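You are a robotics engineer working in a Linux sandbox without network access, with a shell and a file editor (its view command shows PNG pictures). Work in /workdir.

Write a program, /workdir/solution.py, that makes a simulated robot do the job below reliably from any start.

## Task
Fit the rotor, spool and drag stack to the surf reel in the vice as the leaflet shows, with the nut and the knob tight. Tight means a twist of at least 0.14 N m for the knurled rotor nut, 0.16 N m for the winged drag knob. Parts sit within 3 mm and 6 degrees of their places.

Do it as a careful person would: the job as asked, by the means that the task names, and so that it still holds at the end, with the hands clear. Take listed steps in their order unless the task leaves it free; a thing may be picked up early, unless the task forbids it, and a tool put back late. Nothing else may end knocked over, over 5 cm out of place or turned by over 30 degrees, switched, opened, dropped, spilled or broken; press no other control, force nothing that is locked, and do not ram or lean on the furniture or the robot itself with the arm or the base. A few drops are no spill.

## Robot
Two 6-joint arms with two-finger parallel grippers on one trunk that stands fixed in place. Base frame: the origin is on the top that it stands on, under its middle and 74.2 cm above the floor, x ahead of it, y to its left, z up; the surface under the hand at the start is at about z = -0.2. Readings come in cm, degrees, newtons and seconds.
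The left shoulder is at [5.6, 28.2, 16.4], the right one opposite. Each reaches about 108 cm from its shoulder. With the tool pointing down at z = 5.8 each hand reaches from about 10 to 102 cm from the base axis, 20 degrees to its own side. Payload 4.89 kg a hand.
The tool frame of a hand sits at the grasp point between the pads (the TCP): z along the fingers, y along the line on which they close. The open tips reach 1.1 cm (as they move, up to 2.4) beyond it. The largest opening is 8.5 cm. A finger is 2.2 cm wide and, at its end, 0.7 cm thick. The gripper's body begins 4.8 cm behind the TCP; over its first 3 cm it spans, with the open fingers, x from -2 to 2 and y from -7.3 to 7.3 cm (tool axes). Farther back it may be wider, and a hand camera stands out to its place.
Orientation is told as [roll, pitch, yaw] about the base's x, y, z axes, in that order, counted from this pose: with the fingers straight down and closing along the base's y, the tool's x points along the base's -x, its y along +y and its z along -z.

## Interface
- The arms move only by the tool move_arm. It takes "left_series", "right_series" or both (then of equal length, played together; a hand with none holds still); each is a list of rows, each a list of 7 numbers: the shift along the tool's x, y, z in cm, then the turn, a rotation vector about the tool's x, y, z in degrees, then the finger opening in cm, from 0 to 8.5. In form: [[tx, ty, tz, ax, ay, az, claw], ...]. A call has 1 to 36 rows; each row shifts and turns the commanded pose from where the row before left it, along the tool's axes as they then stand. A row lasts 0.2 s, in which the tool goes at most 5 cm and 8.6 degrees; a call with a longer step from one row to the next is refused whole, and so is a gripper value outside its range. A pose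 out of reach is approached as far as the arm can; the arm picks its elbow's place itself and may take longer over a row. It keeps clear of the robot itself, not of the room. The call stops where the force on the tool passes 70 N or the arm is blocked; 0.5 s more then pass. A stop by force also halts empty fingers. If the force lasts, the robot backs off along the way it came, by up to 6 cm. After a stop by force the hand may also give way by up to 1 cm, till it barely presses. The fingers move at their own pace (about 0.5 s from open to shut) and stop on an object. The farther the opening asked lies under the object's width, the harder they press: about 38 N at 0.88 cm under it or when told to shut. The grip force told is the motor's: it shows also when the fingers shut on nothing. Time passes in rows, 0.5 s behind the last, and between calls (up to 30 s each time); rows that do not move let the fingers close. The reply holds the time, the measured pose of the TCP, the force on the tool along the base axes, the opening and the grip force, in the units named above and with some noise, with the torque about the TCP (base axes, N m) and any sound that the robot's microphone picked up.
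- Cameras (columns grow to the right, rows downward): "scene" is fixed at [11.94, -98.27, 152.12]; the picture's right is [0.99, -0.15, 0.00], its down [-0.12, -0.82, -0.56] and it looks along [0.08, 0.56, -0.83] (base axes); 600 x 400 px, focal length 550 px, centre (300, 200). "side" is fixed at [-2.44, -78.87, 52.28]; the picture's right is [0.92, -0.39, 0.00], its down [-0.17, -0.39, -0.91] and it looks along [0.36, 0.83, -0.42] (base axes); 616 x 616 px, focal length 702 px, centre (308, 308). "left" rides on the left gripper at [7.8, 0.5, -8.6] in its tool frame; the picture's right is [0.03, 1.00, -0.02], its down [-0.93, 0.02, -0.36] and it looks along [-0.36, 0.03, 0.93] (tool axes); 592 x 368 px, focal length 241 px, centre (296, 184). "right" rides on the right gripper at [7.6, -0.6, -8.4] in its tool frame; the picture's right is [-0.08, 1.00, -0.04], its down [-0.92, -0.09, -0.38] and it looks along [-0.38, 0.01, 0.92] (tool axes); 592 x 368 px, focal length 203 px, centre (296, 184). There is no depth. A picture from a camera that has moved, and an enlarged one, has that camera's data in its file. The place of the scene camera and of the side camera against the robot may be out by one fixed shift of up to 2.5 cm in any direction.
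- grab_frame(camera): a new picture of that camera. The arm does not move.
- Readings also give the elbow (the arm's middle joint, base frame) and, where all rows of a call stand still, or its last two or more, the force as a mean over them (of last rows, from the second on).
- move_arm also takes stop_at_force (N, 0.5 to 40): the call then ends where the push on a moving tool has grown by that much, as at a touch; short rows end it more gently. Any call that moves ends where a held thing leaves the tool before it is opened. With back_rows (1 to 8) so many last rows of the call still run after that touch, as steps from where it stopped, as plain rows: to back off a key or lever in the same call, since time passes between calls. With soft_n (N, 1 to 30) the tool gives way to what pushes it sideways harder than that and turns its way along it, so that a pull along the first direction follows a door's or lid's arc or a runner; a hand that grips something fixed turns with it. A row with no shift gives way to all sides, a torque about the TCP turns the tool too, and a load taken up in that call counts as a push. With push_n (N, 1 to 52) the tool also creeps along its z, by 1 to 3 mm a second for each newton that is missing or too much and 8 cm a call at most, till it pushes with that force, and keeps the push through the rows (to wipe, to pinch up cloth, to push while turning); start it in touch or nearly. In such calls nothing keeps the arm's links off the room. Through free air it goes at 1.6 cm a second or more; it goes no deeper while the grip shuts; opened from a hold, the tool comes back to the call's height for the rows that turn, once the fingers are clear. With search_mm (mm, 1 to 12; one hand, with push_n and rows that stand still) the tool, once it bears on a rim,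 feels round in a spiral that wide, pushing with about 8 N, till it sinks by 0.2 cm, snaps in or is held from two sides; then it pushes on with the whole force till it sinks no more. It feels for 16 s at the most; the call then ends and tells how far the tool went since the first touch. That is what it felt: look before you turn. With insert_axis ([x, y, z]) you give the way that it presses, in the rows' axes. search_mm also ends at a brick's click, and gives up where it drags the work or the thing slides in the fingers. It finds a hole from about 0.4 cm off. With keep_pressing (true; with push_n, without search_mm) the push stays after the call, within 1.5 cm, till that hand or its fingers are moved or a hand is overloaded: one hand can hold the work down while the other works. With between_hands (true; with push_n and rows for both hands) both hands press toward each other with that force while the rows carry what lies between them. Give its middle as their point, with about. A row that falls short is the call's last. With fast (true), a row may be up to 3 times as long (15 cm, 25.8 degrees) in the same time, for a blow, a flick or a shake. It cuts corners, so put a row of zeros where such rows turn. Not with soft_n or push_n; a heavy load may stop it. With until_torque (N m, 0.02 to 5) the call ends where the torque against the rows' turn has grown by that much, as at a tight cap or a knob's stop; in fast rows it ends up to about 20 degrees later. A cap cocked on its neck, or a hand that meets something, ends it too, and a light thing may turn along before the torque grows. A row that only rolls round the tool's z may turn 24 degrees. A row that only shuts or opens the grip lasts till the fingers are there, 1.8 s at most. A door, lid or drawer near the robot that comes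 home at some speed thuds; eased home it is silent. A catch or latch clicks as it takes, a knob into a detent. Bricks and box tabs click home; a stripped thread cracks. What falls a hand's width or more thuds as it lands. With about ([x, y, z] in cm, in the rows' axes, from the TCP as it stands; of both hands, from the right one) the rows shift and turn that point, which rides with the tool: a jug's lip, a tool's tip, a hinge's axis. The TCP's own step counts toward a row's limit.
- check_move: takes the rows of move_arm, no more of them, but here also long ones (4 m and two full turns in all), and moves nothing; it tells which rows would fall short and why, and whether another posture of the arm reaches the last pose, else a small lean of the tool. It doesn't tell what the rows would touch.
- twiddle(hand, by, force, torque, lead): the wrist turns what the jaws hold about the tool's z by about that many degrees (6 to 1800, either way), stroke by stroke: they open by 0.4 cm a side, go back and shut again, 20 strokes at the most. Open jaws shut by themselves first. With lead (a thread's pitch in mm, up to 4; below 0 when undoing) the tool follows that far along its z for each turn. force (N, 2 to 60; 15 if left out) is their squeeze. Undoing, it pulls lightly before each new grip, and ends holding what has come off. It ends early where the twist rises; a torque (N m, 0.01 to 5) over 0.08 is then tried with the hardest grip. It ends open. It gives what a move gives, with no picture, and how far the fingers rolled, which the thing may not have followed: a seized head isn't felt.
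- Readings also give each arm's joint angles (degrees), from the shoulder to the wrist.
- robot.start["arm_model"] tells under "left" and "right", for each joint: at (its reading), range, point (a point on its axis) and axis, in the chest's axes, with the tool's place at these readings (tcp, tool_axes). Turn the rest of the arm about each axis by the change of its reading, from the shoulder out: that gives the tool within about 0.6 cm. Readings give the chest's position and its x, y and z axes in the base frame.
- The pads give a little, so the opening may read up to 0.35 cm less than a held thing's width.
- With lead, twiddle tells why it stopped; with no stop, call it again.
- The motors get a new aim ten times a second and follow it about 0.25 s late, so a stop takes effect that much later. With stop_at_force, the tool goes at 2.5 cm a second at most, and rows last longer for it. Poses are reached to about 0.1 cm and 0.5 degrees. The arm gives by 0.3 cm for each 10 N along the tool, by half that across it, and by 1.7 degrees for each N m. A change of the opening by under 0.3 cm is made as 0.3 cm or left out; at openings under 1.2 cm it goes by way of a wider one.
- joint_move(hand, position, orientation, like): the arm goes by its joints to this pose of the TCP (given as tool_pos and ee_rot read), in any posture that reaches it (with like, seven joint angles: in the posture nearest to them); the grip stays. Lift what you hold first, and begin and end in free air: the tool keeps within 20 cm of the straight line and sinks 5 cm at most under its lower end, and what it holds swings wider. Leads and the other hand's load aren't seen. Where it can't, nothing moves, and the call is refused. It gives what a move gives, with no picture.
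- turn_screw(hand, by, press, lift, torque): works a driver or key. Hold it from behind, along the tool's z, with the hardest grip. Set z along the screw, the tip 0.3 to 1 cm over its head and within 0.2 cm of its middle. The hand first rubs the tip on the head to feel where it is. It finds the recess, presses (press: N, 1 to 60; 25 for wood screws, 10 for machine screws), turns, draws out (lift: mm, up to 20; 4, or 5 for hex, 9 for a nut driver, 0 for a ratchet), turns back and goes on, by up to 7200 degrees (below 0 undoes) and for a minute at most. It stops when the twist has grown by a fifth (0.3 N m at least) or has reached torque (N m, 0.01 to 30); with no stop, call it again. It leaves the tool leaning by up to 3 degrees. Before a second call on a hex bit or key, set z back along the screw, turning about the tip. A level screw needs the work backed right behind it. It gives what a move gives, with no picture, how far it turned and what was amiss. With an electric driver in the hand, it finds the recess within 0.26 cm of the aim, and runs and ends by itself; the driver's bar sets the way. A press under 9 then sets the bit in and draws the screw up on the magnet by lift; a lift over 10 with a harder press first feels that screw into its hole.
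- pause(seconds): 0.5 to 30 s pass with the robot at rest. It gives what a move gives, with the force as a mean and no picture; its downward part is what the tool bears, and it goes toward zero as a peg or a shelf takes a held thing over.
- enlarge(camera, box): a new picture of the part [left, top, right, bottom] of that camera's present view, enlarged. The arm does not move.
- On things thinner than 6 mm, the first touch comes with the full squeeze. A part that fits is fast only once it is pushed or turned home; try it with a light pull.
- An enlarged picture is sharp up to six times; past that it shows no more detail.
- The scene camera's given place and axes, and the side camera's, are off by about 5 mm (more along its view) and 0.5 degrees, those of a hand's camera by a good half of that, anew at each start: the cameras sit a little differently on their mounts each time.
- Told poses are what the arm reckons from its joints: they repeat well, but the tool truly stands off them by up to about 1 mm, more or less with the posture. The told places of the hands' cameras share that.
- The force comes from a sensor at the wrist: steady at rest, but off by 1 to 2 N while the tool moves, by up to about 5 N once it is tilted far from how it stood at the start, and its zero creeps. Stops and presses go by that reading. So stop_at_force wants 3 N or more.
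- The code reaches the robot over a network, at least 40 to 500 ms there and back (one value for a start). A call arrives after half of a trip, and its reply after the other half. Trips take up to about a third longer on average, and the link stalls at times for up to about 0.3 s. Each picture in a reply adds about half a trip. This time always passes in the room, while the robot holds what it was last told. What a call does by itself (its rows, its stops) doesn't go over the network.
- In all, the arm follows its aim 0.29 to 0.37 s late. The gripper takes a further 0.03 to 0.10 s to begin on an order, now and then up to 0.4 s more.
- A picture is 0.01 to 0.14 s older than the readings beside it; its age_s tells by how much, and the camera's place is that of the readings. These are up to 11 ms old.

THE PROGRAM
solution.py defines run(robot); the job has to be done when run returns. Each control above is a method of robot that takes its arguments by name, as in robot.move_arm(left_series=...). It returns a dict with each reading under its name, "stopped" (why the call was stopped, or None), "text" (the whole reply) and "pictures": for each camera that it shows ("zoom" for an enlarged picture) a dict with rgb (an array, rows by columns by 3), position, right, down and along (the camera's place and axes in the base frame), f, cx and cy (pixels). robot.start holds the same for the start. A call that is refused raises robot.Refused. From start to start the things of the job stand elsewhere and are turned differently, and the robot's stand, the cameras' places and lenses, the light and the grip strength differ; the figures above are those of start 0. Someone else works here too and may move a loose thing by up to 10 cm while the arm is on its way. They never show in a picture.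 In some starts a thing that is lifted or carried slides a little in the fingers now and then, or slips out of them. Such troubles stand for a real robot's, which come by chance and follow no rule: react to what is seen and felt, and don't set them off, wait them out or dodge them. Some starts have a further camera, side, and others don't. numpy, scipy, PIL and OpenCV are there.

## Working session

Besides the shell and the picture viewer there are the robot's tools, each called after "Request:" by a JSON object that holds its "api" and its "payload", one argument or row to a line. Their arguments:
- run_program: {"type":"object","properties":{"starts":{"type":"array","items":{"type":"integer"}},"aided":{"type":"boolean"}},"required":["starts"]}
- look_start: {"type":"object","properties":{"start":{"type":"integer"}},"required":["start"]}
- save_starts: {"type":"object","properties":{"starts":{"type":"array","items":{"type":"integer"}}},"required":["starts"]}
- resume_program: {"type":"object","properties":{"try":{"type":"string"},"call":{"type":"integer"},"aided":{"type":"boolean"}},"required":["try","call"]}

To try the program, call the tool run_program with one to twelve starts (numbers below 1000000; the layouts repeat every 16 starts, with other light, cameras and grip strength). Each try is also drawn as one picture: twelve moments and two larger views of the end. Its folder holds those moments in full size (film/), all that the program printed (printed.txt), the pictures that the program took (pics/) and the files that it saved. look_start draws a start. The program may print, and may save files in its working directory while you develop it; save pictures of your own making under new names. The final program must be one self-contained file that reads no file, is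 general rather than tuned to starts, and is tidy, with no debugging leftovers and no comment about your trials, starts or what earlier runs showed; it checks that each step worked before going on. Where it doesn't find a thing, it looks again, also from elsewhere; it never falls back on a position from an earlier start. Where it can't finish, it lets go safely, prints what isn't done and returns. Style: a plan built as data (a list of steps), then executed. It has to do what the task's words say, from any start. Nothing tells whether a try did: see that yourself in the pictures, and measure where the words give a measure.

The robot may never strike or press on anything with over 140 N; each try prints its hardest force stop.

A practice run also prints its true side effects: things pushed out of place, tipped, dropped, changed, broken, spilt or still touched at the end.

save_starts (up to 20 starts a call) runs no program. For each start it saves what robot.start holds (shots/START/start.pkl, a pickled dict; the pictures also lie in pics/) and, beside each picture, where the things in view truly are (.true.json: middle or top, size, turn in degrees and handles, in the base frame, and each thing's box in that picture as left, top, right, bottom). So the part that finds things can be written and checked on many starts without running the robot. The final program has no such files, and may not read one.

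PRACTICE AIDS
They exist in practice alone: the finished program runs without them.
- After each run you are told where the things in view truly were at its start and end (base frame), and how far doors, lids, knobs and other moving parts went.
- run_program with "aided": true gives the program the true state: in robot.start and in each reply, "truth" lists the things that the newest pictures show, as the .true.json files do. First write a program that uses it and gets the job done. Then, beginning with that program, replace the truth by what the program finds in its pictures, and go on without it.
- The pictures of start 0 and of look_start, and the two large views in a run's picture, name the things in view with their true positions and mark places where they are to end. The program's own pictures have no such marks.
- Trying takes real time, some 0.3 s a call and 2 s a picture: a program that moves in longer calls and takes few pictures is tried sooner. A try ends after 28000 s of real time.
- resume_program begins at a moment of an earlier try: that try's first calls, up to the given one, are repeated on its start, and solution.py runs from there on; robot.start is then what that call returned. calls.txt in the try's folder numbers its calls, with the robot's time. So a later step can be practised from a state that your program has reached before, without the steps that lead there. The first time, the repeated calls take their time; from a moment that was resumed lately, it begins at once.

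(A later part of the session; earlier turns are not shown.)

Request:
{"api": "run_program", "payload": {
  "starts": [2000,2001,2002,2003,2004,2005,2006,2007,2008,2009,2010,2014]
}}

```text
start 2000: the program ran to its end; ended at 1200 s after 638 calls; force stops 0; side effects: none; picture: runs/041_start2000/film.png
truly, at the start (base frame, cm): pinion bearing middle [23.6, -10.8, 0.9], turned -33.0 degrees; roller clutch middle [33.2, -3.6, 0.5], turned -152.0 degrees; clutch hood middle [37.7, -36.6, 0.6], turned -1.0 degrees; surf reel rotor middle [39.2, -17.2, 3.4], turned 160.0 degrees; click wheel middle [43.8, 10.5, 0.1], turned 13.0 degrees; surf reel spool middle [25.3, -20.1, 2.7], turned -43.0 degrees; carbon drag disc middle [29.8, 13.8, 1.4], turned -92.0 degrees; steel drag disc middle [28.2, 20.2, 1.4], turned 109.0 degrees; carbon drag disc middle [35.1, 21.8, 1.4], turned -87.0 degrees; bronze drag disc middle [26.7, 26.8, 1.4], turned 98.0 degrees; carbon drag disc middle [36.6, 15.3, 1.4], turned 118.0 degrees; pressure plate middle [33.6, 28.4, 1.6], turned -63.0 degrees; knurled rotor nut middle [26.6, -4.6, 0.4], turned 18.0 degrees; winged drag knob middle [36.9, 38.9, 0.8], turned -111.0 degrees; leaflet middle [60.1, 1.0, 13.0], turned -81.0 degrees; white parts board middle [31.6, -20.3, 0.5], turned -85.0 degrees
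truly, at the end (base frame, cm): pinion bearing middle [28.8, -0.4, 8.7], turned -19.0 degrees; roller clutch middle [28.8, -0.4, 9.9], turned -160.0 degrees; clutch hood middle [28.7, -0.4, 9.6], turned 21.0 degrees; surf reel rotor middle [29.6, -0.3, 11.9], turned -82.0 degrees; click wheel middle [28.8, -0.4, 12.9], turned -88.0 degrees; surf reel spool middle [28.8, -0.4, 13.3], turned -157.0 degrees; carbon drag disc middle [28.8, -0.4, 14.4], turned -175.0 degrees; steel drag disc middle [28.8, -0.4, 13.9], turned 154.0 degrees; carbon drag disc middle [28.8, -0.4, 13.8], turned -93.0 degrees; bronze drag disc middle [28.8, -0.4, 14.2], turned 117.0 degrees; pressure plate middle [28.8, -0.4, 14.7], turned -130.0 degrees; knurled rotor nut middle [28.8, -0.4, 11.8], turned 5.0 degrees; winged drag knob middle [28.8, -0.4, 16.3], turned -106.0 degrees
Done: survey the bench.
Done: measure the reel.
Done: take stock of the parts.
Done: fit the pinion bearing.
Done: fit the roller clutch.
Done: fit the clutch hood.
Done: fit the surf reel rotor.
Done: fit the knurled rotor nut.
Done: tighten the knurled rotor nut.
Done: fit the click wheel.
Done: fit the surf reel spool.
Done: fit the carbon drag disc.
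Done: fit the steel drag disc.
Done: fit the carbon drag disc.
Done: fit the bronze drag disc.
Done: fit the carbon drag disc.
Done: fit the pressure plate.
Looking again: the winged drag knob has been moved.
Done: fit the winged drag knob.
Done: tighten the winged drag knob.
Done: take the hands away.

start 2001: the program ran to its end; ended at 1252 s after 674 calls; force stops 1, the hardest at 70 N; side effects: none; picture: runs/041_start2001/film.png
truly, at the start (base frame, cm): pinion bearing middle [28.6, -11.8, 0.5], turned 169.0 degrees; roller clutch middle [23.0, -36.3, 0.1], turned 136.0 degrees; clutch hood middle [35.4, -7.0, 0.8], turned -9.0 degrees; surf reel rotor middle [23.7, 3.4, 2.2], turned -34.0 degrees; click wheel middle [13.4, -7.9, -0.3], turned 175.0 degrees; surf reel spool middle [46.2, -25.3, 2.3], turned -121.0 degrees; carbon drag disc middle [36.6, 16.6, 1.0], turned 124.0 degrees; steel drag disc middle [41.3, 25.1, 1.0], turned 79.0 degrees; carbon drag disc middle [43.3, 18.6, 1.0], turned -77.0 degrees; bronze drag disc middle [34.7, 23.1, 1.0], turned 114.0 degrees; carbon drag disc middle [32.7, 29.5, 1.0], turned -50.0 degrees; pressure plate middle [39.4, 31.5, 1.2], turned 94.0 degrees; knurled rotor nut middle [49.5, -6.9, 0.0], turned -120.0 degrees; winged drag knob middle [6.5, 21.1, 0.4], turned 138.0 degrees; leaflet middle [62.0, -0.8, 12.6], turned -84.0 degrees; white parts board middle [36.1, -19.2, 0.1], turned -75.0 degrees
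truly, at the end (base frame, cm): pinion bearing middle [31.5, 0.0, 8.3], turned -172.0 degrees; roller clutch middle [31.5, 0.1, 9.5], turned 137.0 degrees; clutch hood middle [31.5, 0.1, 9.2], turned 6.0 degrees; surf reel rotor middle [32.2, 0.2, 11.5], turned -84.0 degrees; click wheel middle [31.5, 0.1, 12.5], turned 180.0 degrees; surf reel spool middle [31.4, 0.1, 12.9], turned -176.0 degrees; carbon drag disc middle [31.5, 0.1, 14.0], turned 130.0 degrees; steel drag disc middle [31.5, 0.0, 13.5], turned 140.0 degrees; carbon drag disc middle [31.4, 0.1, 13.7], turned -19.0 degrees; bronze drag disc middle [31.5, 0.1, 13.8], turned 117.0 degrees; carbon drag disc middle [31.4, 0.0, 13.4], turned 76.0 degrees; pressure plate middle [31.4, 0.1, 14.3], turned -147.0 degrees; knurled rotor nut middle [31.5, 0.0, 11.4], turned -163.0 degrees; winged drag knob middle [31.5, 0.0, 15.9], turned 147.0 degrees
Done: survey the bench.
Done: measure the reel.
Done: take stock of the parts.
Done: fit the pinion bearing.
Looking again: a part slipped out of the fingers.
Done: fit the roller clutch.
Done: fit the clutch hood.
Done: fit the surf reel rotor.
Done: fit the knurled rotor nut.
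Done: tighten the knurled rotor nut.
Done: fit the click wheel.
Done: fit the surf reel spool.
Done: fit the carbon drag disc.
Done: fit the steel drag disc.
Done: fit the carbon drag disc.
Done: fit the bronze drag disc.
Done: fit the carbon drag disc.
Done: fit the pressure plate.
Done: fit the winged drag knob.
Done: tighten the winged drag knob.
Done: take the hands away.

start 2002: the program ran to its end; ended at 1291 s after 650 calls; force stops 0; side effects: none; picture: runs/041_start2002/film.png
truly, at the start (base frame, cm): pinion bearing middle [25.8, -5.8, 0.7], turned 103.0 degrees; roller clutch middle [24.9, 9.6, 0.3], turned 35.0 degrees; clutch hood middle [29.1, -25.5, 1.2], turned 103.0 degrees; surf reel rotor middle [40.7, -8.0, 3.2], turned -22.0 degrees; click wheel middle [21.7, 4.0, -0.1], turned 96.0 degrees; surf reel spool middle [7.9, -24.7, 1.7], turned -102.0 degrees; carbon drag disc middle [32.7, 16.5, 1.2], turned 96.0 degrees; steel drag disc middle [39.4, 23.4, 1.2], turned 93.0 degrees; carbon drag disc middle [32.4, 23.2, 1.2], turned -100.0 degrees; bronze drag disc middle [32.1, 29.9, 1.2], turned -94.0 degrees; carbon drag disc middle [39.7, 16.7, 1.2], turned 88.0 degrees; pressure plate middle [39.2, 30.1, 1.4], turned 109.0 degrees; knurled rotor nut middle [13.1, -7.1, 0.2], turned 125.0 degrees; winged drag knob middle [31.7, 44.0, 0.6], turned 141.0 degrees; leaflet middle [57.2, 9.9, 12.7], turned -90.0 degrees; white parts board middle [32.5, -16.5, 0.3], turned -96.0 degrees
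truly, at the end (base frame, cm): pinion bearing middle [26.6, 4.2, 8.5], turned 100.0 degrees; roller clutch middle [26.6, 4.3, 9.7], turned 39.0 degrees; clutch hood middle [26.6, 4.3, 9.4], turned 119.0 degrees; surf reel rotor middle [27.3, 4.4, 11.7], turned -86.0 degrees; click wheel middle [26.6, 4.3, 12.7], turned 130.0 degrees; surf reel spool middle [26.6, 4.3, 13.1], turned -9.0 degrees; carbon drag disc middle [26.5, 4.3, 14.2], turned 100.0 degrees; steel drag disc middle [26.6, 4.3, 13.7], turned 13.0 degrees; carbon drag disc middle [26.5, 4.3, 13.8], turned -137.0 degrees; bronze drag disc middle [26.6, 4.3, 14.0], turned -96.0 degrees; carbon drag disc middle [26.5, 4.3, 13.5], turned 45.0 degrees; pressure plate middle [26.5, 4.3, 14.5], turned 36.0 degrees; knurled rotor nut middle [26.5, 4.3, 11.6], turned 130.0 degrees; winged drag knob middle [26.5, 4.3, 16.1], turned 145.0 degrees
Done: survey the bench.
Done: measure the reel.
Done: take stock of the parts.
Done: fit the pinion bearing.
Done: fit the roller clutch.
Done: fit the clutch hood.
Done: fit the surf reel rotor.
Done: fit the knurled rotor nut.
Done: tighten the knurled rotor nut.
Done: fit the click wheel.
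Done: fit the surf reel spool.
Done: fit the carbon drag disc.
Done: fit the steel drag disc.
Done: fit the carbon drag disc.
Done: fit the bronze drag disc.
Done: fit the carbon drag disc.
Done: fit the pressure plate.
Done: fit the winged drag knob.
Done: tighten the winged drag knob.
Done: take the hands away.

start 2003: the program ran to its end; ended at 1470 s after 816 calls; force stops 0; side effects: none; picture: runs/041_start2003/film.png
truly, at the start (base frame, cm): pinion bearing middle [25.9, -11.1, 1.1], turned -91.0 degrees; roller clutch middle [40.3, -39.0, 0.3], turned -4.0 degrees; clutch hood middle [30.5, -35.4, 0.4], turned -11.0 degrees; surf reel rotor middle [15.0, -20.9, 2.4], turned 0.0 degrees; click wheel middle [47.9, 35.0, -0.1], turned 94.0 degrees; surf reel spool middle [18.8, -1.8, 1.7], turned 171.0 degrees; carbon drag disc middle [32.1, 14.3, 1.2], turned -72.0 degrees; steel drag disc middle [31.6, 20.8, 1.2], turned 86.0 degrees; carbon drag disc middle [38.5, 21.5, 1.2], turned -97.0 degrees; bronze drag disc middle [31.0, 27.6, 1.2], turned 82.0 degrees; carbon drag disc middle [39.2, 14.8, 1.2], turned 99.0 degrees; pressure plate middle [38.0, 28.2, 1.4], turned 86.0 degrees; knurled rotor nut middle [15.9, 5.3, 0.2], turned -37.0 degrees; winged drag knob middle [57.3, 24.6, 0.7], turned -77.0 degrees; leaflet middle [60.6, -8.5, 12.8], turned -80.0 degrees; white parts board middle [33.1, -19.0, 0.3], turned -91.0 degrees
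truly, at the end (base frame, cm): pinion bearing middle [31.9, -1.2, 8.5], turned -49.0 degrees; roller clutch middle [31.9, -1.2, 9.7], turned -8.0 degrees; clutch hood middle [31.8, -1.1, 9.4], turned -22.0 degrees; surf reel rotor middle [32.6, -1.2, 11.7], turned -89.0 degrees; click wheel middle [31.9, -1.3, 12.7], turned -117.0 degrees; surf reel spool middle [31.9, -1.2, 13.1], turned -90.0 degrees; carbon drag disc middle [31.8, -1.2, 13.6], turned -160.0 degrees; steel drag disc middle [31.8, -1.2, 13.7], turned 101.0 degrees; carbon drag disc middle [31.9, -1.2, 14.2], turned -108.0 degrees; bronze drag disc middle [31.9, -1.2, 14.0], turned 70.0 degrees; carbon drag disc middle [31.8, -1.3, 13.9], turned 129.0 degrees; pressure plate middle [31.8, -1.2, 14.6], turned -8.0 degrees; winged drag knob middle [31.8, -1.2, 16.1], turned -69.0 degrees
Done: survey the bench.
Done: measure the reel.
Done: take stock of the parts.
Looking again: a part slipped out of the fingers.
Done: fit the pinion bearing.
Done: fit the roller clutch.
Done: fit the clutch hood.
Done: fit the surf reel rotor.
Done: fit the knurled rotor nut.
Done: tighten the knurled rotor nut.
Done: fit the click wheel.
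Done: fit the surf reel spool.
Done: fit the carbon drag disc.
Done: fit the steel drag disc.
Done: fit the carbon drag disc.
Trying again: the fingers did not shut squarely on the bronze drag disc.
Done: fit the bronze drag disc.
Done: fit the carbon drag disc.
Done: fit the pressure plate.
Done: fit the winged drag knob.
Done: tighten the winged drag knob.
Done: take the hands away.

start 2004: the program ran to its end; ended at 1133 s after 644 calls; force stops 0; side effects: none; picture: runs/041_start2004/film.png
truly, at the start (base frame, cm): pinion bearing middle [25.7, -15.7, 0.5], turned 153.0 degrees; roller clutch middle [15.1, -2.7, 0.1], turned -168.0 degrees; clutch hood middle [47.2, -26.9, 0.3], turned 70.0 degrees; surf reel rotor middle [43.7, -15.7, 2.6], turned -74.0 degrees; click wheel middle [45.3, 0.2, -0.3], turned 178.0 degrees; surf reel spool middle [30.3, -33.8, 2.3], turned 97.0 degrees; carbon drag disc middle [24.0, 14.6, 1.0], turned 74.0 degrees; steel drag disc middle [24.4, 27.9, 1.0], turned 81.0 degrees; carbon drag disc middle [31.2, 21.1, 1.0], turned -91.0 degrees; bronze drag disc middle [24.2, 21.3, 1.0], turned -93.0 degrees; carbon drag disc middle [31.0, 14.3, 1.0], turned 85.0 degrees; pressure plate middle [31.4, 27.9, 1.2], turned -82.0 degrees; knurled rotor nut middle [44.8, 5.8, 0.0], turned -128.0 degrees; winged drag knob middle [21.9, 0.7, 0.5], turned 31.0 degrees; leaflet middle [59.6, 2.8, 12.6], turned -92.0 degrees; white parts board middle [30.7, -25.5, 0.1], turned -96.0 degrees
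truly, at the end (base frame, cm): pinion bearing middle [29.7, -5.2, 8.3], turned 151.0 degrees; roller clutch middle [29.7, -5.2, 9.5], turned -170.0 degrees; clutch hood middle [29.6, -5.3, 9.3], turned 66.0 degrees; surf reel rotor middle [30.5, -5.2, 11.5], turned -92.0 degrees; click wheel middle [29.7, -5.3, 12.5], turned 177.0 degrees; surf reel spool middle [29.7, -5.3, 12.9], turned 111.0 degrees; carbon drag disc middle [29.7, -5.3, 13.7], turned 72.0 degrees; steel drag disc middle [29.7, -5.3, 13.5], turned 47.0 degrees; carbon drag disc middle [29.7, -5.3, 13.4], turned -29.0 degrees; bronze drag disc middle [29.7, -5.2, 13.8], turned -95.0 degrees; carbon drag disc middle [29.7, -5.3, 14.0], turned 52.0 degrees; pressure plate middle [29.7, -5.3, 14.4], turned -159.0 degrees; knurled rotor nut middle [29.7, -5.2, 11.4], turned -107.0 degrees; winged drag knob middle [29.7, -5.2, 15.9], turned 34.0 degrees
Done: survey the bench.
Done: measure the reel.
Done: take stock of the parts.
Done: fit the pinion bearing.
Done: fit the roller clutch.
Done: fit the clutch hood.
Done: fit the surf reel rotor.
Done: fit the knurled rotor nut.
Done: tighten the knurled rotor nut.
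Done: fit the click wheel.
Done: fit the surf reel spool.
Done: fit the carbon drag disc.
Done: fit the steel drag disc.
Done: fit the carbon drag disc.
Done: fit the bronze drag disc.
Done: fit the carbon drag disc.
Done: fit the pressure plate.
Done: fit the winged drag knob.
Done: tighten the winged drag knob.
Done: take the hands away.

start 2005: the program ran to its end; ended at 1185 s after 641 calls; force stops 0; side effects: none; picture: runs/041_start2005/film.png
truly, at the start (base frame, cm): roller clutch middle [44.6, -9.4, 0.2], turned 143.0 degrees; clutch hood middle [38.8, -0.9, 1.1], turned 152.0 degrees; surf reel rotor middle [9.4, 20.8, 2.3], turned 60.0 degrees; click wheel middle [15.0, 30.9, -0.2], turned -125.0 degrees; surf reel spool middle [28.5, -1.5, 2.4], turned -120.0 degrees; carbon drag disc middle [39.0, 41.7, 1.1], turned -83.0 degrees; steel drag disc middle [37.6, 48.3, 1.1], turned 96.0 degrees; carbon drag disc middle [30.8, 46.9, 1.1], turned -79.0 degrees; bronze drag disc middle [32.0, 40.4, 1.1], turned -60.0 degrees; carbon drag disc middle [29.6, 53.5, 1.1], turned 92.0 degrees; pressure plate middle [36.4, 54.9, 1.3], turned 106.0 degrees; knurled rotor nut middle [28.9, 60.9, 0.1], turned 130.0 degrees; winged drag knob middle [21.7, 23.7, 0.6], turned 164.0 degrees; leaflet middle [54.2, 24.0, 12.7], turned -91.0 degrees; white parts board middle [29.4, 6.5, 0.2], turned -94.0 degrees; white parts board middle [31.1, 47.0, 0.4], turned -79.0 degrees
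truly, at the end (base frame, cm): pinion bearing middle [27.8, 25.3, 8.4], turned -56.0 degrees; roller clutch middle [27.8, 25.3, 9.6], turned 144.0 degrees; clutch hood middle [27.9, 25.3, 9.3], turned 133.0 degrees; surf reel rotor middle [28.6, 25.3, 11.6], turned -91.0 degrees; click wheel middle [27.8, 25.3, 12.6], turned -123.0 degrees; surf reel spool middle [27.9, 25.3, 13.0], turned -119.0 degrees; carbon drag disc middle [27.8, 25.3, 14.1], turned -71.0 degrees; steel drag disc middle [27.8, 25.2, 13.6], turned -2.0 degrees; carbon drag disc middle [27.9, 25.3, 13.8], turned -51.0 degrees; bronze drag disc middle [27.8, 25.3, 13.9], turned -68.0 degrees; carbon drag disc middle [27.9, 25.3, 13.5], turned 174.0 degrees; pressure plate middle [27.9, 25.3, 14.5], turned 139.0 degrees; knurled rotor nut middle [27.8, 25.3, 11.5], turned 169.0 degrees; winged drag knob middle [27.8, 25.3, 16.0], turned 140.0 degrees
Done: survey the bench.
Done: measure the reel.
Done: take stock of the parts.
Done: fit the pinion bearing.
Done: fit the roller clutch.
Done: fit the clutch hood.
Done: fit the surf reel rotor.
Done: fit the knurled rotor nut.
Done: tighten the knurled rotor nut.
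Done: fit the click wheel.
Done: fit the surf reel spool.
Done: fit the carbon drag disc.
Done: fit the steel drag disc.
Done: fit the carbon drag disc.
Done: fit the bronze drag disc.
Done: fit the carbon drag disc.
Done: fit the pressure plate.
Done: fit the winged drag knob.
Done: tighten the winged drag knob.
Done: take the hands away.

start 2006: the program ran to its end; ended at 1191 s after 642 calls; force stops 0; side effects: none; picture: runs/041_start2006/film.png
truly, at the start (base frame, cm): pinion bearing middle [26.6, -20.2, 1.5], turned -73.0 degrees; roller clutch middle [15.0, -27.5, 0.7], turned 71.0 degrees; clutch hood middle [24.3, -2.1, 0.9], turned -133.0 degrees; surf reel rotor middle [39.8, -13.4, 3.6], turned 110.0 degrees; click wheel middle [35.4, 8.0, 0.3], turned 60.0 degrees; surf reel spool middle [48.1, -23.3, 2.6], turned 41.0 degrees; carbon drag disc middle [24.3, 13.2, 1.6], turned -103.0 degrees; steel drag disc middle [30.6, 20.6, 1.6], turned -66.0 degrees; carbon drag disc middle [23.6, 20.0, 1.6], turned -83.0 degrees; bronze drag disc middle [31.2, 14.0, 1.6], turned -87.0 degrees; carbon drag disc middle [23.0, 26.6, 1.6], turned -73.0 degrees; pressure plate middle [30.0, 27.3, 1.8], turned 112.0 degrees; knurled rotor nut middle [25.1, 33.0, 0.6], turned 167.0 degrees; winged drag knob middle [8.9, 20.3, 1.1], turned -143.0 degrees; leaflet middle [57.3, 7.2, 13.2], turned -83.0 degrees; white parts board middle [35.9, -25.6, 0.7], turned -73.0 degrees
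truly, at the end (base frame, cm): pinion bearing middle [29.0, -2.3, 8.9], turned -75.0 degrees; roller clutch middle [29.0, -2.4, 10.1], turned 66.0 degrees; clutch hood middle [29.0, -2.4, 9.9], turned -143.0 degrees; surf reel rotor middle [29.7, -2.2, 12.1], turned -80.0 degrees; click wheel middle [29.0, -2.4, 13.1], turned 63.0 degrees; surf reel spool middle [29.0, -2.3, 13.5], turned -1.0 degrees; carbon drag disc middle [29.0, -2.3, 14.6], turned -110.0 degrees; steel drag disc middle [29.0, -2.3, 14.1], turned -25.0 degrees; carbon drag disc middle [29.0, -2.3, 14.0], turned -30.0 degrees; bronze drag disc middle [29.0, -2.3, 14.4], turned -99.0 degrees; carbon drag disc middle [29.0, -2.3, 14.3], turned -94.0 degrees; pressure plate middle [29.0, -2.3, 15.0], turned 155.0 degrees; knurled rotor nut middle [29.0, -2.3, 12.0], turned -145.0 degrees; winged drag knob middle [29.0, -2.3, 16.5], turned -139.0 degrees
Done: survey the bench.
Done: measure the reel.
Done: take stock of the parts.
Done: fit the pinion bearing.
Done: fit the roller clutch.
Done: fit the clutch hood.
Done: fit the surf reel rotor.
Done: fit the knurled rotor nut.
Done: tighten the knurled rotor nut.
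Done: fit the click wheel.
Done: fit the surf reel spool.
Done: fit the carbon drag disc.
Done: fit the steel drag disc.
Done: fit the carbon drag disc.
Done: fit the bronze drag disc.
Done: fit the carbon drag disc.
Done: fit the pressure plate.
Done: fit the winged drag knob.
Done: tighten the winged drag knob.
Done: take the hands away.

start 2007: the program ran to its end; ended at 1070 s after 626 calls; force stops 0; side effects: none; picture: runs/041_start2007/film.png
truly, at the start (base frame, cm): pinion bearing middle [17.1, -9.9, 1.3], turned -104.0 degrees; roller clutch middle [22.8, -27.7, 1.2], turned 163.0 degrees; clutch hood middle [21.9, -23.3, 1.4], turned 68.0 degrees; surf reel rotor middle [34.6, -18.5, 3.1], turned 36.0 degrees; click wheel middle [10.8, 1.8, 0.1], turned 41.0 degrees; surf reel spool middle [22.8, -16.2, 2.6], turned 134.0 degrees; carbon drag disc middle [38.1, 12.9, 1.3], turned 103.0 degrees; steel drag disc middle [29.1, 25.0, 1.3], turned 89.0 degrees; carbon drag disc middle [31.3, 11.7, 1.3], turned 88.0 degrees; bronze drag disc middle [37.0, 19.5, 1.3], turned -54.0 degrees; carbon drag disc middle [30.2, 18.4, 1.3], turned 120.0 degrees; pressure plate middle [36.0, 26.0, 1.6], turned -90.0 degrees; knurled rotor nut middle [23.4, 9.2, 1.2], turned 84.0 degrees; leaflet middle [55.1, -2.3, 12.9], turned -82.0 degrees; white parts board middle [30.5, 18.4, 0.6], turned -81.0 degrees
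truly, at the end (base frame, cm): pinion bearing middle [25.2, -4.4, 8.7], turned -139.0 degrees; roller clutch middle [25.1, -4.4, 9.9], turned 176.0 degrees; clutch hood middle [25.1, -4.4, 9.6], turned 88.0 degrees; surf reel rotor middle [25.9, -4.3, 11.9], turned -84.0 degrees; click wheel middle [25.1, -4.5, 12.8], turned 31.0 degrees; surf reel spool middle [25.2, -4.4, 13.3], turned 170.0 degrees; carbon drag disc middle [25.2, -4.4, 14.3], turned -113.0 degrees; steel drag disc middle [25.1, -4.4, 13.9], turned 51.0 degrees; carbon drag disc middle [25.2, -4.5, 13.7], turned 131.0 degrees; bronze drag disc middle [25.2, -4.4, 14.2], turned -35.0 degrees; carbon drag disc middle [25.1, -4.4, 14.0], turned 170.0 degrees; pressure plate middle [25.2, -4.4, 14.7], turned -73.0 degrees; knurled rotor nut middle [25.1, -4.4, 11.7], turned 10.0 degrees; winged drag knob middle [25.1, -4.4, 16.2], turned 176.0 degrees
Done: survey the bench.
Done: measure the reel.
Done: take stock of the parts.
Done: fit the pinion bearing.
Done: fit the roller clutch.
Done: fit the clutch hood.
Done: fit the surf reel rotor.
Done: fit the knurled rotor nut.
Done: tighten the knurled rotor nut.
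Done: fit the click wheel.
Done: fit the surf reel spool.
Done: fit the carbon drag disc.
Done: fit the steel drag disc.
Done: fit the carbon drag disc.
Done: fit the bronze drag disc.
Done: fit the carbon drag disc.
Done: fit the pressure plate.
Done: fit the winged drag knob.
Done: tighten the winged drag knob.
Done: take the hands away.

start 2008: the program ran to its end; ended at 1239 s after 691 calls; force stops 0; side effects: none; picture: runs/041_start2008/film.png
truly, at the start (base frame, cm): pinion bearing middle [33.7, -6.4, 0.9], turned 53.0 degrees; roller clutch middle [13.9, -0.7, 0.5], turned 101.0 degrees; clutch hood middle [39.0, -7.2, 1.4], turned -157.0 degrees; surf reel rotor middle [16.8, -19.3, 2.6], turned -152.0 degrees; click wheel middle [35.8, 7.4, 0.6], turned -15.0 degrees; surf reel spool middle [29.4, -26.8, 2.4], turned 14.0 degrees; carbon drag disc middle [30.2, 13.8, 1.4], turned -65.0 degrees; steel drag disc middle [29.5, 20.4, 1.4], turned -62.0 degrees; carbon drag disc middle [37.1, 14.5, 1.4], turned 103.0 degrees; bronze drag disc middle [36.6, 21.1, 1.4], turned -81.0 degrees; carbon drag disc middle [28.9, 27.2, 1.4], turned -90.0 degrees; pressure plate middle [35.8, 27.8, 1.6], turned -110.0 degrees; knurled rotor nut middle [24.2, 0.5, 0.4], turned -137.0 degrees; winged drag knob middle [22.3, 41.0, 0.9], turned -124.0 degrees; leaflet middle [60.3, 3.5, 13.0], turned -77.0 degrees; white parts board middle [39.2, -15.7, 0.5], turned -93.0 degrees
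truly, at the end (base frame, cm): pinion bearing middle [28.9, 0.8, 8.7], turned 62.0 degrees; roller clutch middle [28.9, 0.9, 9.9], turned 100.0 degrees; clutch hood middle [28.9, 0.8, 9.6], turned -149.0 degrees; surf reel rotor middle [29.7, 1.0, 11.9], turned -80.0 degrees; click wheel middle [28.9, 0.8, 12.9], turned -75.0 degrees; surf reel spool middle [28.9, 0.8, 13.3], turned 164.0 degrees; carbon drag disc middle [28.9, 0.8, 14.1], turned -71.0 degrees; steel drag disc middle [28.9, 0.8, 13.9], turned -53.0 degrees; carbon drag disc middle [28.9, 0.8, 13.8], turned 130.0 degrees; bronze drag disc middle [29.0, 0.8, 14.2], turned -64.0 degrees; carbon drag disc middle [28.9, 0.8, 14.4], turned -81.0 degrees; pressure plate middle [28.9, 0.9, 14.8], turned -81.0 degrees; knurled rotor nut middle [28.9, 0.8, 11.8], turned -150.0 degrees; winged drag knob middle [28.9, 0.8, 16.3], turned -100.0 degrees
Done: survey the bench.
Done: measure the reel.
Done: take stock of the parts.
Done: fit the pinion bearing.
Done: fit the roller clutch.
Done: fit the clutch hood.
Done: fit the surf reel rotor.
Done: fit the knurled rotor nut.
Done: tighten the knurled rotor nut.
Done: fit the click wheel.
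Done: fit the surf reel spool.
Done: fit the carbon drag disc.
Done: fit the steel drag disc.
Done: fit the carbon drag disc.
Done: fit the bronze drag disc.
Done: fit the carbon drag disc.
Done: fit the pressure plate.
Done: fit the winged drag knob.
Done: tighten the winged drag knob.
Done: take the hands away.

start 2009: the program ran to its end; ended at 1909 s after 929 calls; force stops 0; side effects: none; picture: runs/041_start2009/film.png
truly, at the start (base frame, cm): pinion bearing middle [28.2, 18.9, 1.2], turned -105.0 degrees; roller clutch middle [28.4, 37.2, 0.4], turned -178.0 degrees; clutch hood middle [14.5, 11.6, 0.6], turned 117.0 degrees; surf reel rotor middle [39.0, 5.2, 3.3], turned -175.0 degrees; click wheel middle [39.2, 43.1, 0.0], turned -90.0 degrees; surf reel spool middle [44.0, -3.3, 1.8], turned 157.0 degrees; carbon drag disc middle [40.2, 49.5, 1.3], turned -94.0 degrees; steel drag disc middle [47.0, 47.8, 1.3], turned 71.0 degrees; carbon drag disc middle [41.7, 56.0, 1.3], turned -97.0 degrees; bronze drag disc middle [48.6, 54.3, 1.3], turned 91.0 degrees; carbon drag disc middle [43.4, 62.4, 1.3], turned -99.0 degrees; pressure plate middle [50.2, 60.8, 1.5], turned 78.0 degrees; knurled rotor nut middle [16.0, 32.1, 0.3], turned -101.0 degrees; winged drag knob middle [12.7, 62.9, 0.8], turned -177.0 degrees; white parts board middle [33.2, 9.4, 0.4], turned -105.0 degrees; worn brown gear middle [39.2, -17.1, 0.4], turned -112.0 degrees
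truly, at the end (base frame, cm): pinion bearing middle [34.8, 34.0, 8.6], turned -118.0 degrees; roller clutch middle [34.8, 34.0, 9.8], turned -169.0 degrees; clutch hood middle [34.8, 34.0, 9.6], turned -166.0 degrees; surf reel rotor middle [35.6, 33.9, 11.8], turned -98.0 degrees; click wheel middle [34.8, 34.0, 12.8], turned -76.0 degrees; surf reel spool middle [34.8, 33.9, 13.3], turned -135.0 degrees; carbon drag disc middle [34.8, 33.9, 13.7], turned -120.0 degrees; steel drag disc middle [34.7, 34.0, 13.8], turned -17.0 degrees; carbon drag disc middle [34.8, 34.0, 14.3], turned -104.0 degrees; bronze drag disc middle [34.7, 34.0, 14.1], turned 91.0 degrees; carbon drag disc middle [34.8, 33.9, 14.0], turned -64.0 degrees; pressure plate middle [34.7, 34.0, 14.7], turned 122.0 degrees; knurled rotor nut middle [34.8, 34.0, 11.7], turned -165.0 degrees; winged drag knob middle [34.8, 34.0, 16.2], turned 177.0 degrees
Done: survey the bench.
Done: measure the reel.
Done: take stock of the parts.
Done: fit the pinion bearing.
Trying again: the hand met something on its way to the roller clutch.
Trying again: the hand met something on its way to the roller clutch.
Trying again: the fingers met something beside the roller clutch.
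Trying again: the left hand did not get there: it fell short.
Done: fit the roller clutch.
Looking again: a part slipped out of the fingers.
Looking again: a part slipped out of the fingers.
Done: fit the clutch hood.
Done: fit the surf reel rotor.
Done: fit the knurled rotor nut.
Done: tighten the knurled rotor nut.
Done: fit the click wheel.
Done: fit the surf reel spool.
Done: fit the carbon drag disc.
Done: fit the steel drag disc.
Done: fit the carbon drag disc.
Done: fit the bronze drag disc.
Done: fit the carbon drag disc.
Done: fit the pressure plate.
Done: fit the winged drag knob.
Done: tighten the winged drag knob.
Done: take the hands away.

start 2010: the program ran to its end; ended at 1157 s after 655 calls; force stops 0; side effects: none; picture: runs/041_start2010/film.png
truly, at the start (base frame, cm): pinion bearing middle [23.1, -12.7, 1.0], turned 178.0 degrees; roller clutch middle [21.9, 0.6, 0.6], turned 17.0 degrees; clutch hood middle [6.6, -14.6, 0.7], turned -29.0 degrees; surf reel rotor middle [9.6, 13.0, 2.7], turned -131.0 degrees; click wheel middle [35.6, 12.9, 0.2], turned -83.0 degrees; surf reel spool middle [41.8, -20.4, 2.8], turned 96.0 degrees; carbon drag disc middle [26.5, 35.7, 1.5], turned 107.0 degrees; steel drag disc middle [28.5, 22.5, 1.5], turned 80.0 degrees; carbon drag disc middle [35.5, 23.5, 1.5], turned 93.0 degrees; bronze drag disc middle [27.5, 29.1, 1.5], turned -76.0 degrees; carbon drag disc middle [34.5, 30.1, 1.5], turned 121.0 degrees; pressure plate middle [33.5, 36.8, 1.7], turned 89.0 degrees; knurled rotor nut middle [14.9, 1.3, 0.5], turned 109.0 degrees; winged drag knob middle [11.7, 24.0, 0.9], turned -92.0 degrees; leaflet middle [56.9, 9.3, 13.0], turned -85.0 degrees; white parts board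 middle [27.9, 29.1, 0.8], turned -81.0 degrees
truly, at the end (base frame, cm): pinion bearing middle [27.1, 4.9, 8.8], turned 173.0 degrees; roller clutch middle [27.1, 5.0, 10.0], turned 19.0 degrees; clutch hood middle [27.1, 5.0, 9.7], turned -13.0 degrees; surf reel rotor middle [27.9, 5.0, 12.0], turned -87.0 degrees; click wheel middle [27.0, 5.0, 13.0], turned -40.0 degrees; surf reel spool middle [27.1, 5.0, 13.4], turned 135.0 degrees; carbon drag disc middle [27.1, 5.0, 14.5], turned 116.0 degrees; steel drag disc middle [27.1, 4.9, 14.0], turned 147.0 degrees; carbon drag disc middle [27.1, 5.0, 13.8], turned -69.0 degrees; bronze drag disc middle [27.0, 5.0, 14.3], turned 34.0 degrees; carbon drag disc middle [27.1, 4.9, 14.1], turned 64.0 degrees; pressure plate middle [27.1, 5.0, 14.8], turned 113.0 degrees; knurled rotor nut middle [27.1, 4.9, 11.9], turned 106.0 degrees; winged drag knob middle [27.1, 4.9, 16.4], turned -82.0 degrees
Done: survey the bench.
Done: measure the reel.
Done: take stock of the parts.
Done: fit the pinion bearing.
Done: fit the roller clutch.
Done: fit the clutch hood.
Done: fit the surf reel rotor.
Done: fit the knurled rotor nut.
Done: tighten the knurled rotor nut.
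Done: fit the click wheel.
Done: fit the surf reel spool.
Done: fit the carbon drag disc.
Done: fit the steel drag disc.
Done: fit the carbon drag disc.
Done: fit the bronze drag disc.
Done: fit the carbon drag disc.
Done: fit the pressure plate.
Done: fit the winged drag knob.
Done: tighten the winged drag knob.
Done: take the hands away.

start 2014: the program ran to its end; ended at 2095 s after 693 calls; force stops 0; side effects: none; picture: runs/041_start2014/film.png
truly, at the start (base frame, cm): pinion bearing middle [20.5, -10.2, 0.8], turned 25.0 degrees; roller clutch middle [12.9, -8.7, 0.4], turned 22.0 degrees; clutch hood middle [41.5, -14.5, 0.5], turned 12.0 degrees; surf reel rotor middle [2.9, -19.7, 2.5], turned -83.0 degrees; click wheel middle [29.1, 25.1, 0.8], turned 25.0 degrees; surf reel spool middle [40.3, -25.0, 2.4], turned 132.0 degrees; carbon drag disc middle [36.1, 14.8, 1.3], turned -71.0 degrees; steel drag disc middle [42.3, 22.2, 1.3], turned -74.0 degrees; carbon drag disc middle [35.4, 21.5, 1.3], turned -81.0 degrees; bronze drag disc middle [43.0, 15.5, 1.3], turned -93.0 degrees; carbon drag disc middle [34.7, 28.2, 1.3], turned 99.0 degrees; pressure plate middle [41.8, 28.8, 1.5], turned -70.0 degrees; knurled rotor nut middle [16.4, 4.7, 0.3], turned 176.0 degrees; winged drag knob middle [23.6, 2.2, 0.7], turned 171.0 degrees; leaflet middle [57.4, 1.7, 12.8], turned -93.0 degrees; white parts board middle [35.7, 21.5, 0.6], turned -85.0 degrees
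truly, at the end (base frame, cm): pinion bearing middle [27.3, -0.6, 8.6], turned 20.0 degrees; roller clutch middle [27.3, -0.6, 9.8], turned 29.0 degrees; clutch hood middle [27.3, -0.6, 9.5], turned 1.0 degrees; surf reel rotor middle [28.1, -0.6, 11.8], turned -94.0 degrees; click wheel middle [27.4, -0.6, 12.8], turned 8.0 degrees; surf reel spool middle [27.4, -0.6, 13.2], turned 69.0 degrees; carbon drag disc middle [27.4, -0.6, 14.3], turned -86.0 degrees; steel drag disc middle [27.4, -0.6, 13.8], turned -112.0 degrees; carbon drag disc middle [27.4, -0.6, 13.9], turned -156.0 degrees; bronze drag disc middle [27.4, -0.6, 14.1], turned -79.0 degrees; carbon drag disc middle [27.4, -0.6, 13.6], turned 51.0 degrees; pressure plate middle [27.4, -0.6, 14.6], turned -32.0 degrees; knurled rotor nut middle [27.3, -0.6, 11.7], turned -119.0 degrees; winged drag knob middle [23.6, 2.2, 0.7], turned 171.0 degrees
Done: survey the bench.
Done: measure the reel.
Done: take stock of the parts.
Done: fit the pinion bearing.
Done: fit the roller clutch.
Done: fit the clutch hood.
Done: fit the surf reel rotor.
Done: fit the knurled rotor nut.
Done: tighten the knurled rotor nut.
Done: fit the click wheel.
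Done: fit the surf reel spool.
Done: fit the carbon drag disc.
Done: fit the steel drag disc.
Done: fit the carbon drag disc.
Done: fit the bronze drag disc.
Done: fit the carbon drag disc.
Done: fit the pressure plate.
Trying again: the hand met something on its way to the winged drag knob.
Trying again: the hand met something on its way to the winged drag knob.
Trying again: the hand met something on its way to the winged drag knob.
Trying again: the hand met something on its way to the winged drag knob.
Trying again: the hand met something on its way to the winged drag knob.
Trying again: the hand met something on its way to the winged drag knob.
Trying again: the hand met something on its way to the winged drag knob.
Trying again: the hand met something on its way to the winged drag knob.
Trying again: the hand met something on its way to the winged drag knob.
Trying again: the hand met something on its way to the winged drag knob.
Trying again: the hand met something on its way to the winged drag knob.
Trying again: the hand met something on its way to the winged drag knob.
Trying again: the hand met something on its way to the winged drag knob.
Trying again: the hand met something on its way to the winged drag knob.
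Could not fit the winged drag knob: the winged drag knob could not be brought to the shaft.
Not done: fit the winged drag knob; tighten the winged drag knob; take the hands away.
```

```bash
cd /workdir && ls && grep -n "opening" src/f_pilot.py
```

```text
base.py
build.sh
cal0.py
carve.npy
dbg.py
e1.py
e2.py
e3.py
e4.py
ed.py
insp.pkl
kin0.py
lg.py
lib.py
m.png
meas1.py
meas2.py
meas3.py
meas4.py
mkfinal.py
mkres.py
mont.py
mv.py
off.py
old
ortho.py
ov.sh
pics
pr.py
prof.py
reels.pkl
runs
shots
sm.py
solution.py
src
st.py
start0
sv.py
t1.py
t10.py
t11.py
t12.py
t13.py
t14.py
t15.py
t16.py
t17.py
t18.py
t19.py
t2.py
t20.py
t21.py
t22.py
t23.py
t24.py
t25.py
t26.py
t27.py
t28.py
t29.py
t3.py
t30.py
t31.py
t32.py
t33.py
t34.py
t35.py
t36.py
t37.py
t38.py
t39.py
t4.py
t40.py
t41.py
t42.py
t43.py
t44.py
t45.py
t46.py
t47.py
t48.py
t5.py
t6.py
t7.py
t8.py
t9.py
tab.py
tab2.py
tru.py
tune.py
tune2.py
v1.py
v2.py
x10.py
x11.py
x12.py
x13.py
x14.py
x15.py
x16.py
x5.py
x6.py
x7.py
x8.py
x9.py
x_am4.py
x_common.py
x_resume.py
x_trace.py
118:    def travel(self, arm, tool, opening=None):
119:        """Takes the hand to this pose. It gets this opening on the way, or at the end if it starts from a narrow place."""
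125:        if opening and self.gaps(arm, arm.posture, hand_boxes(opening), self.surroundings(arm))[1:3].min() > 1:
126:            arm.claw = opening
128:        if opening and arm.claw != opening:
129:            arm.grip(opening)
```

```bash
cd /workdir && wc -l src/*.py solution.py && cat build.sh mkfinal.py && ls runs* tries* 2>/dev/null | tail -30
```

```text
   112 src/a_geometry.py
    77 src/b1_shapes.py
   310 src/b2_parts.py
   325 src/c_vision.py
   148 src/d_bench.py
   219 src/e_arm.py
   188 src/f_pilot.py
   667 src/g_job.py
    96 src/h_plan.py
  2120 solution.py
  4262 total
#!/bin/bash
cd /workdir; cat src/*.py > lib.py; cat lib.py "$@" > solution.py
# builds the final solution.py from src (no tracing)
import glob,re
s=''.join(open(f).read() for f in sorted(glob.glob('src/*.py')))
s=s.replace('\n    def trace(self, *a, **k):\n        pass\n','')
s=re.sub(r'\n *self\.trace\(.*','',s)
assert 'trace' not in s
open('solution.py','w').write(s)
print(len(s.split('\n')),'lines; longest',max(map(len,s.split('\n'))))
039_start131
039_start133
039_start134
039_start135
039_start137
039_start140
040_start144
040_start145
040_start146
040_start147
040_start148
040_start149
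040_start152
040_start155
040_start156
040_start157
040_start158
040_start159
041_start2000
041_start2001
041_start2002
041_start2003
041_start2004
041_start2005
041_start2006
041_start2007
041_start2008
041_start2009
041_start2010
041_start2014
```

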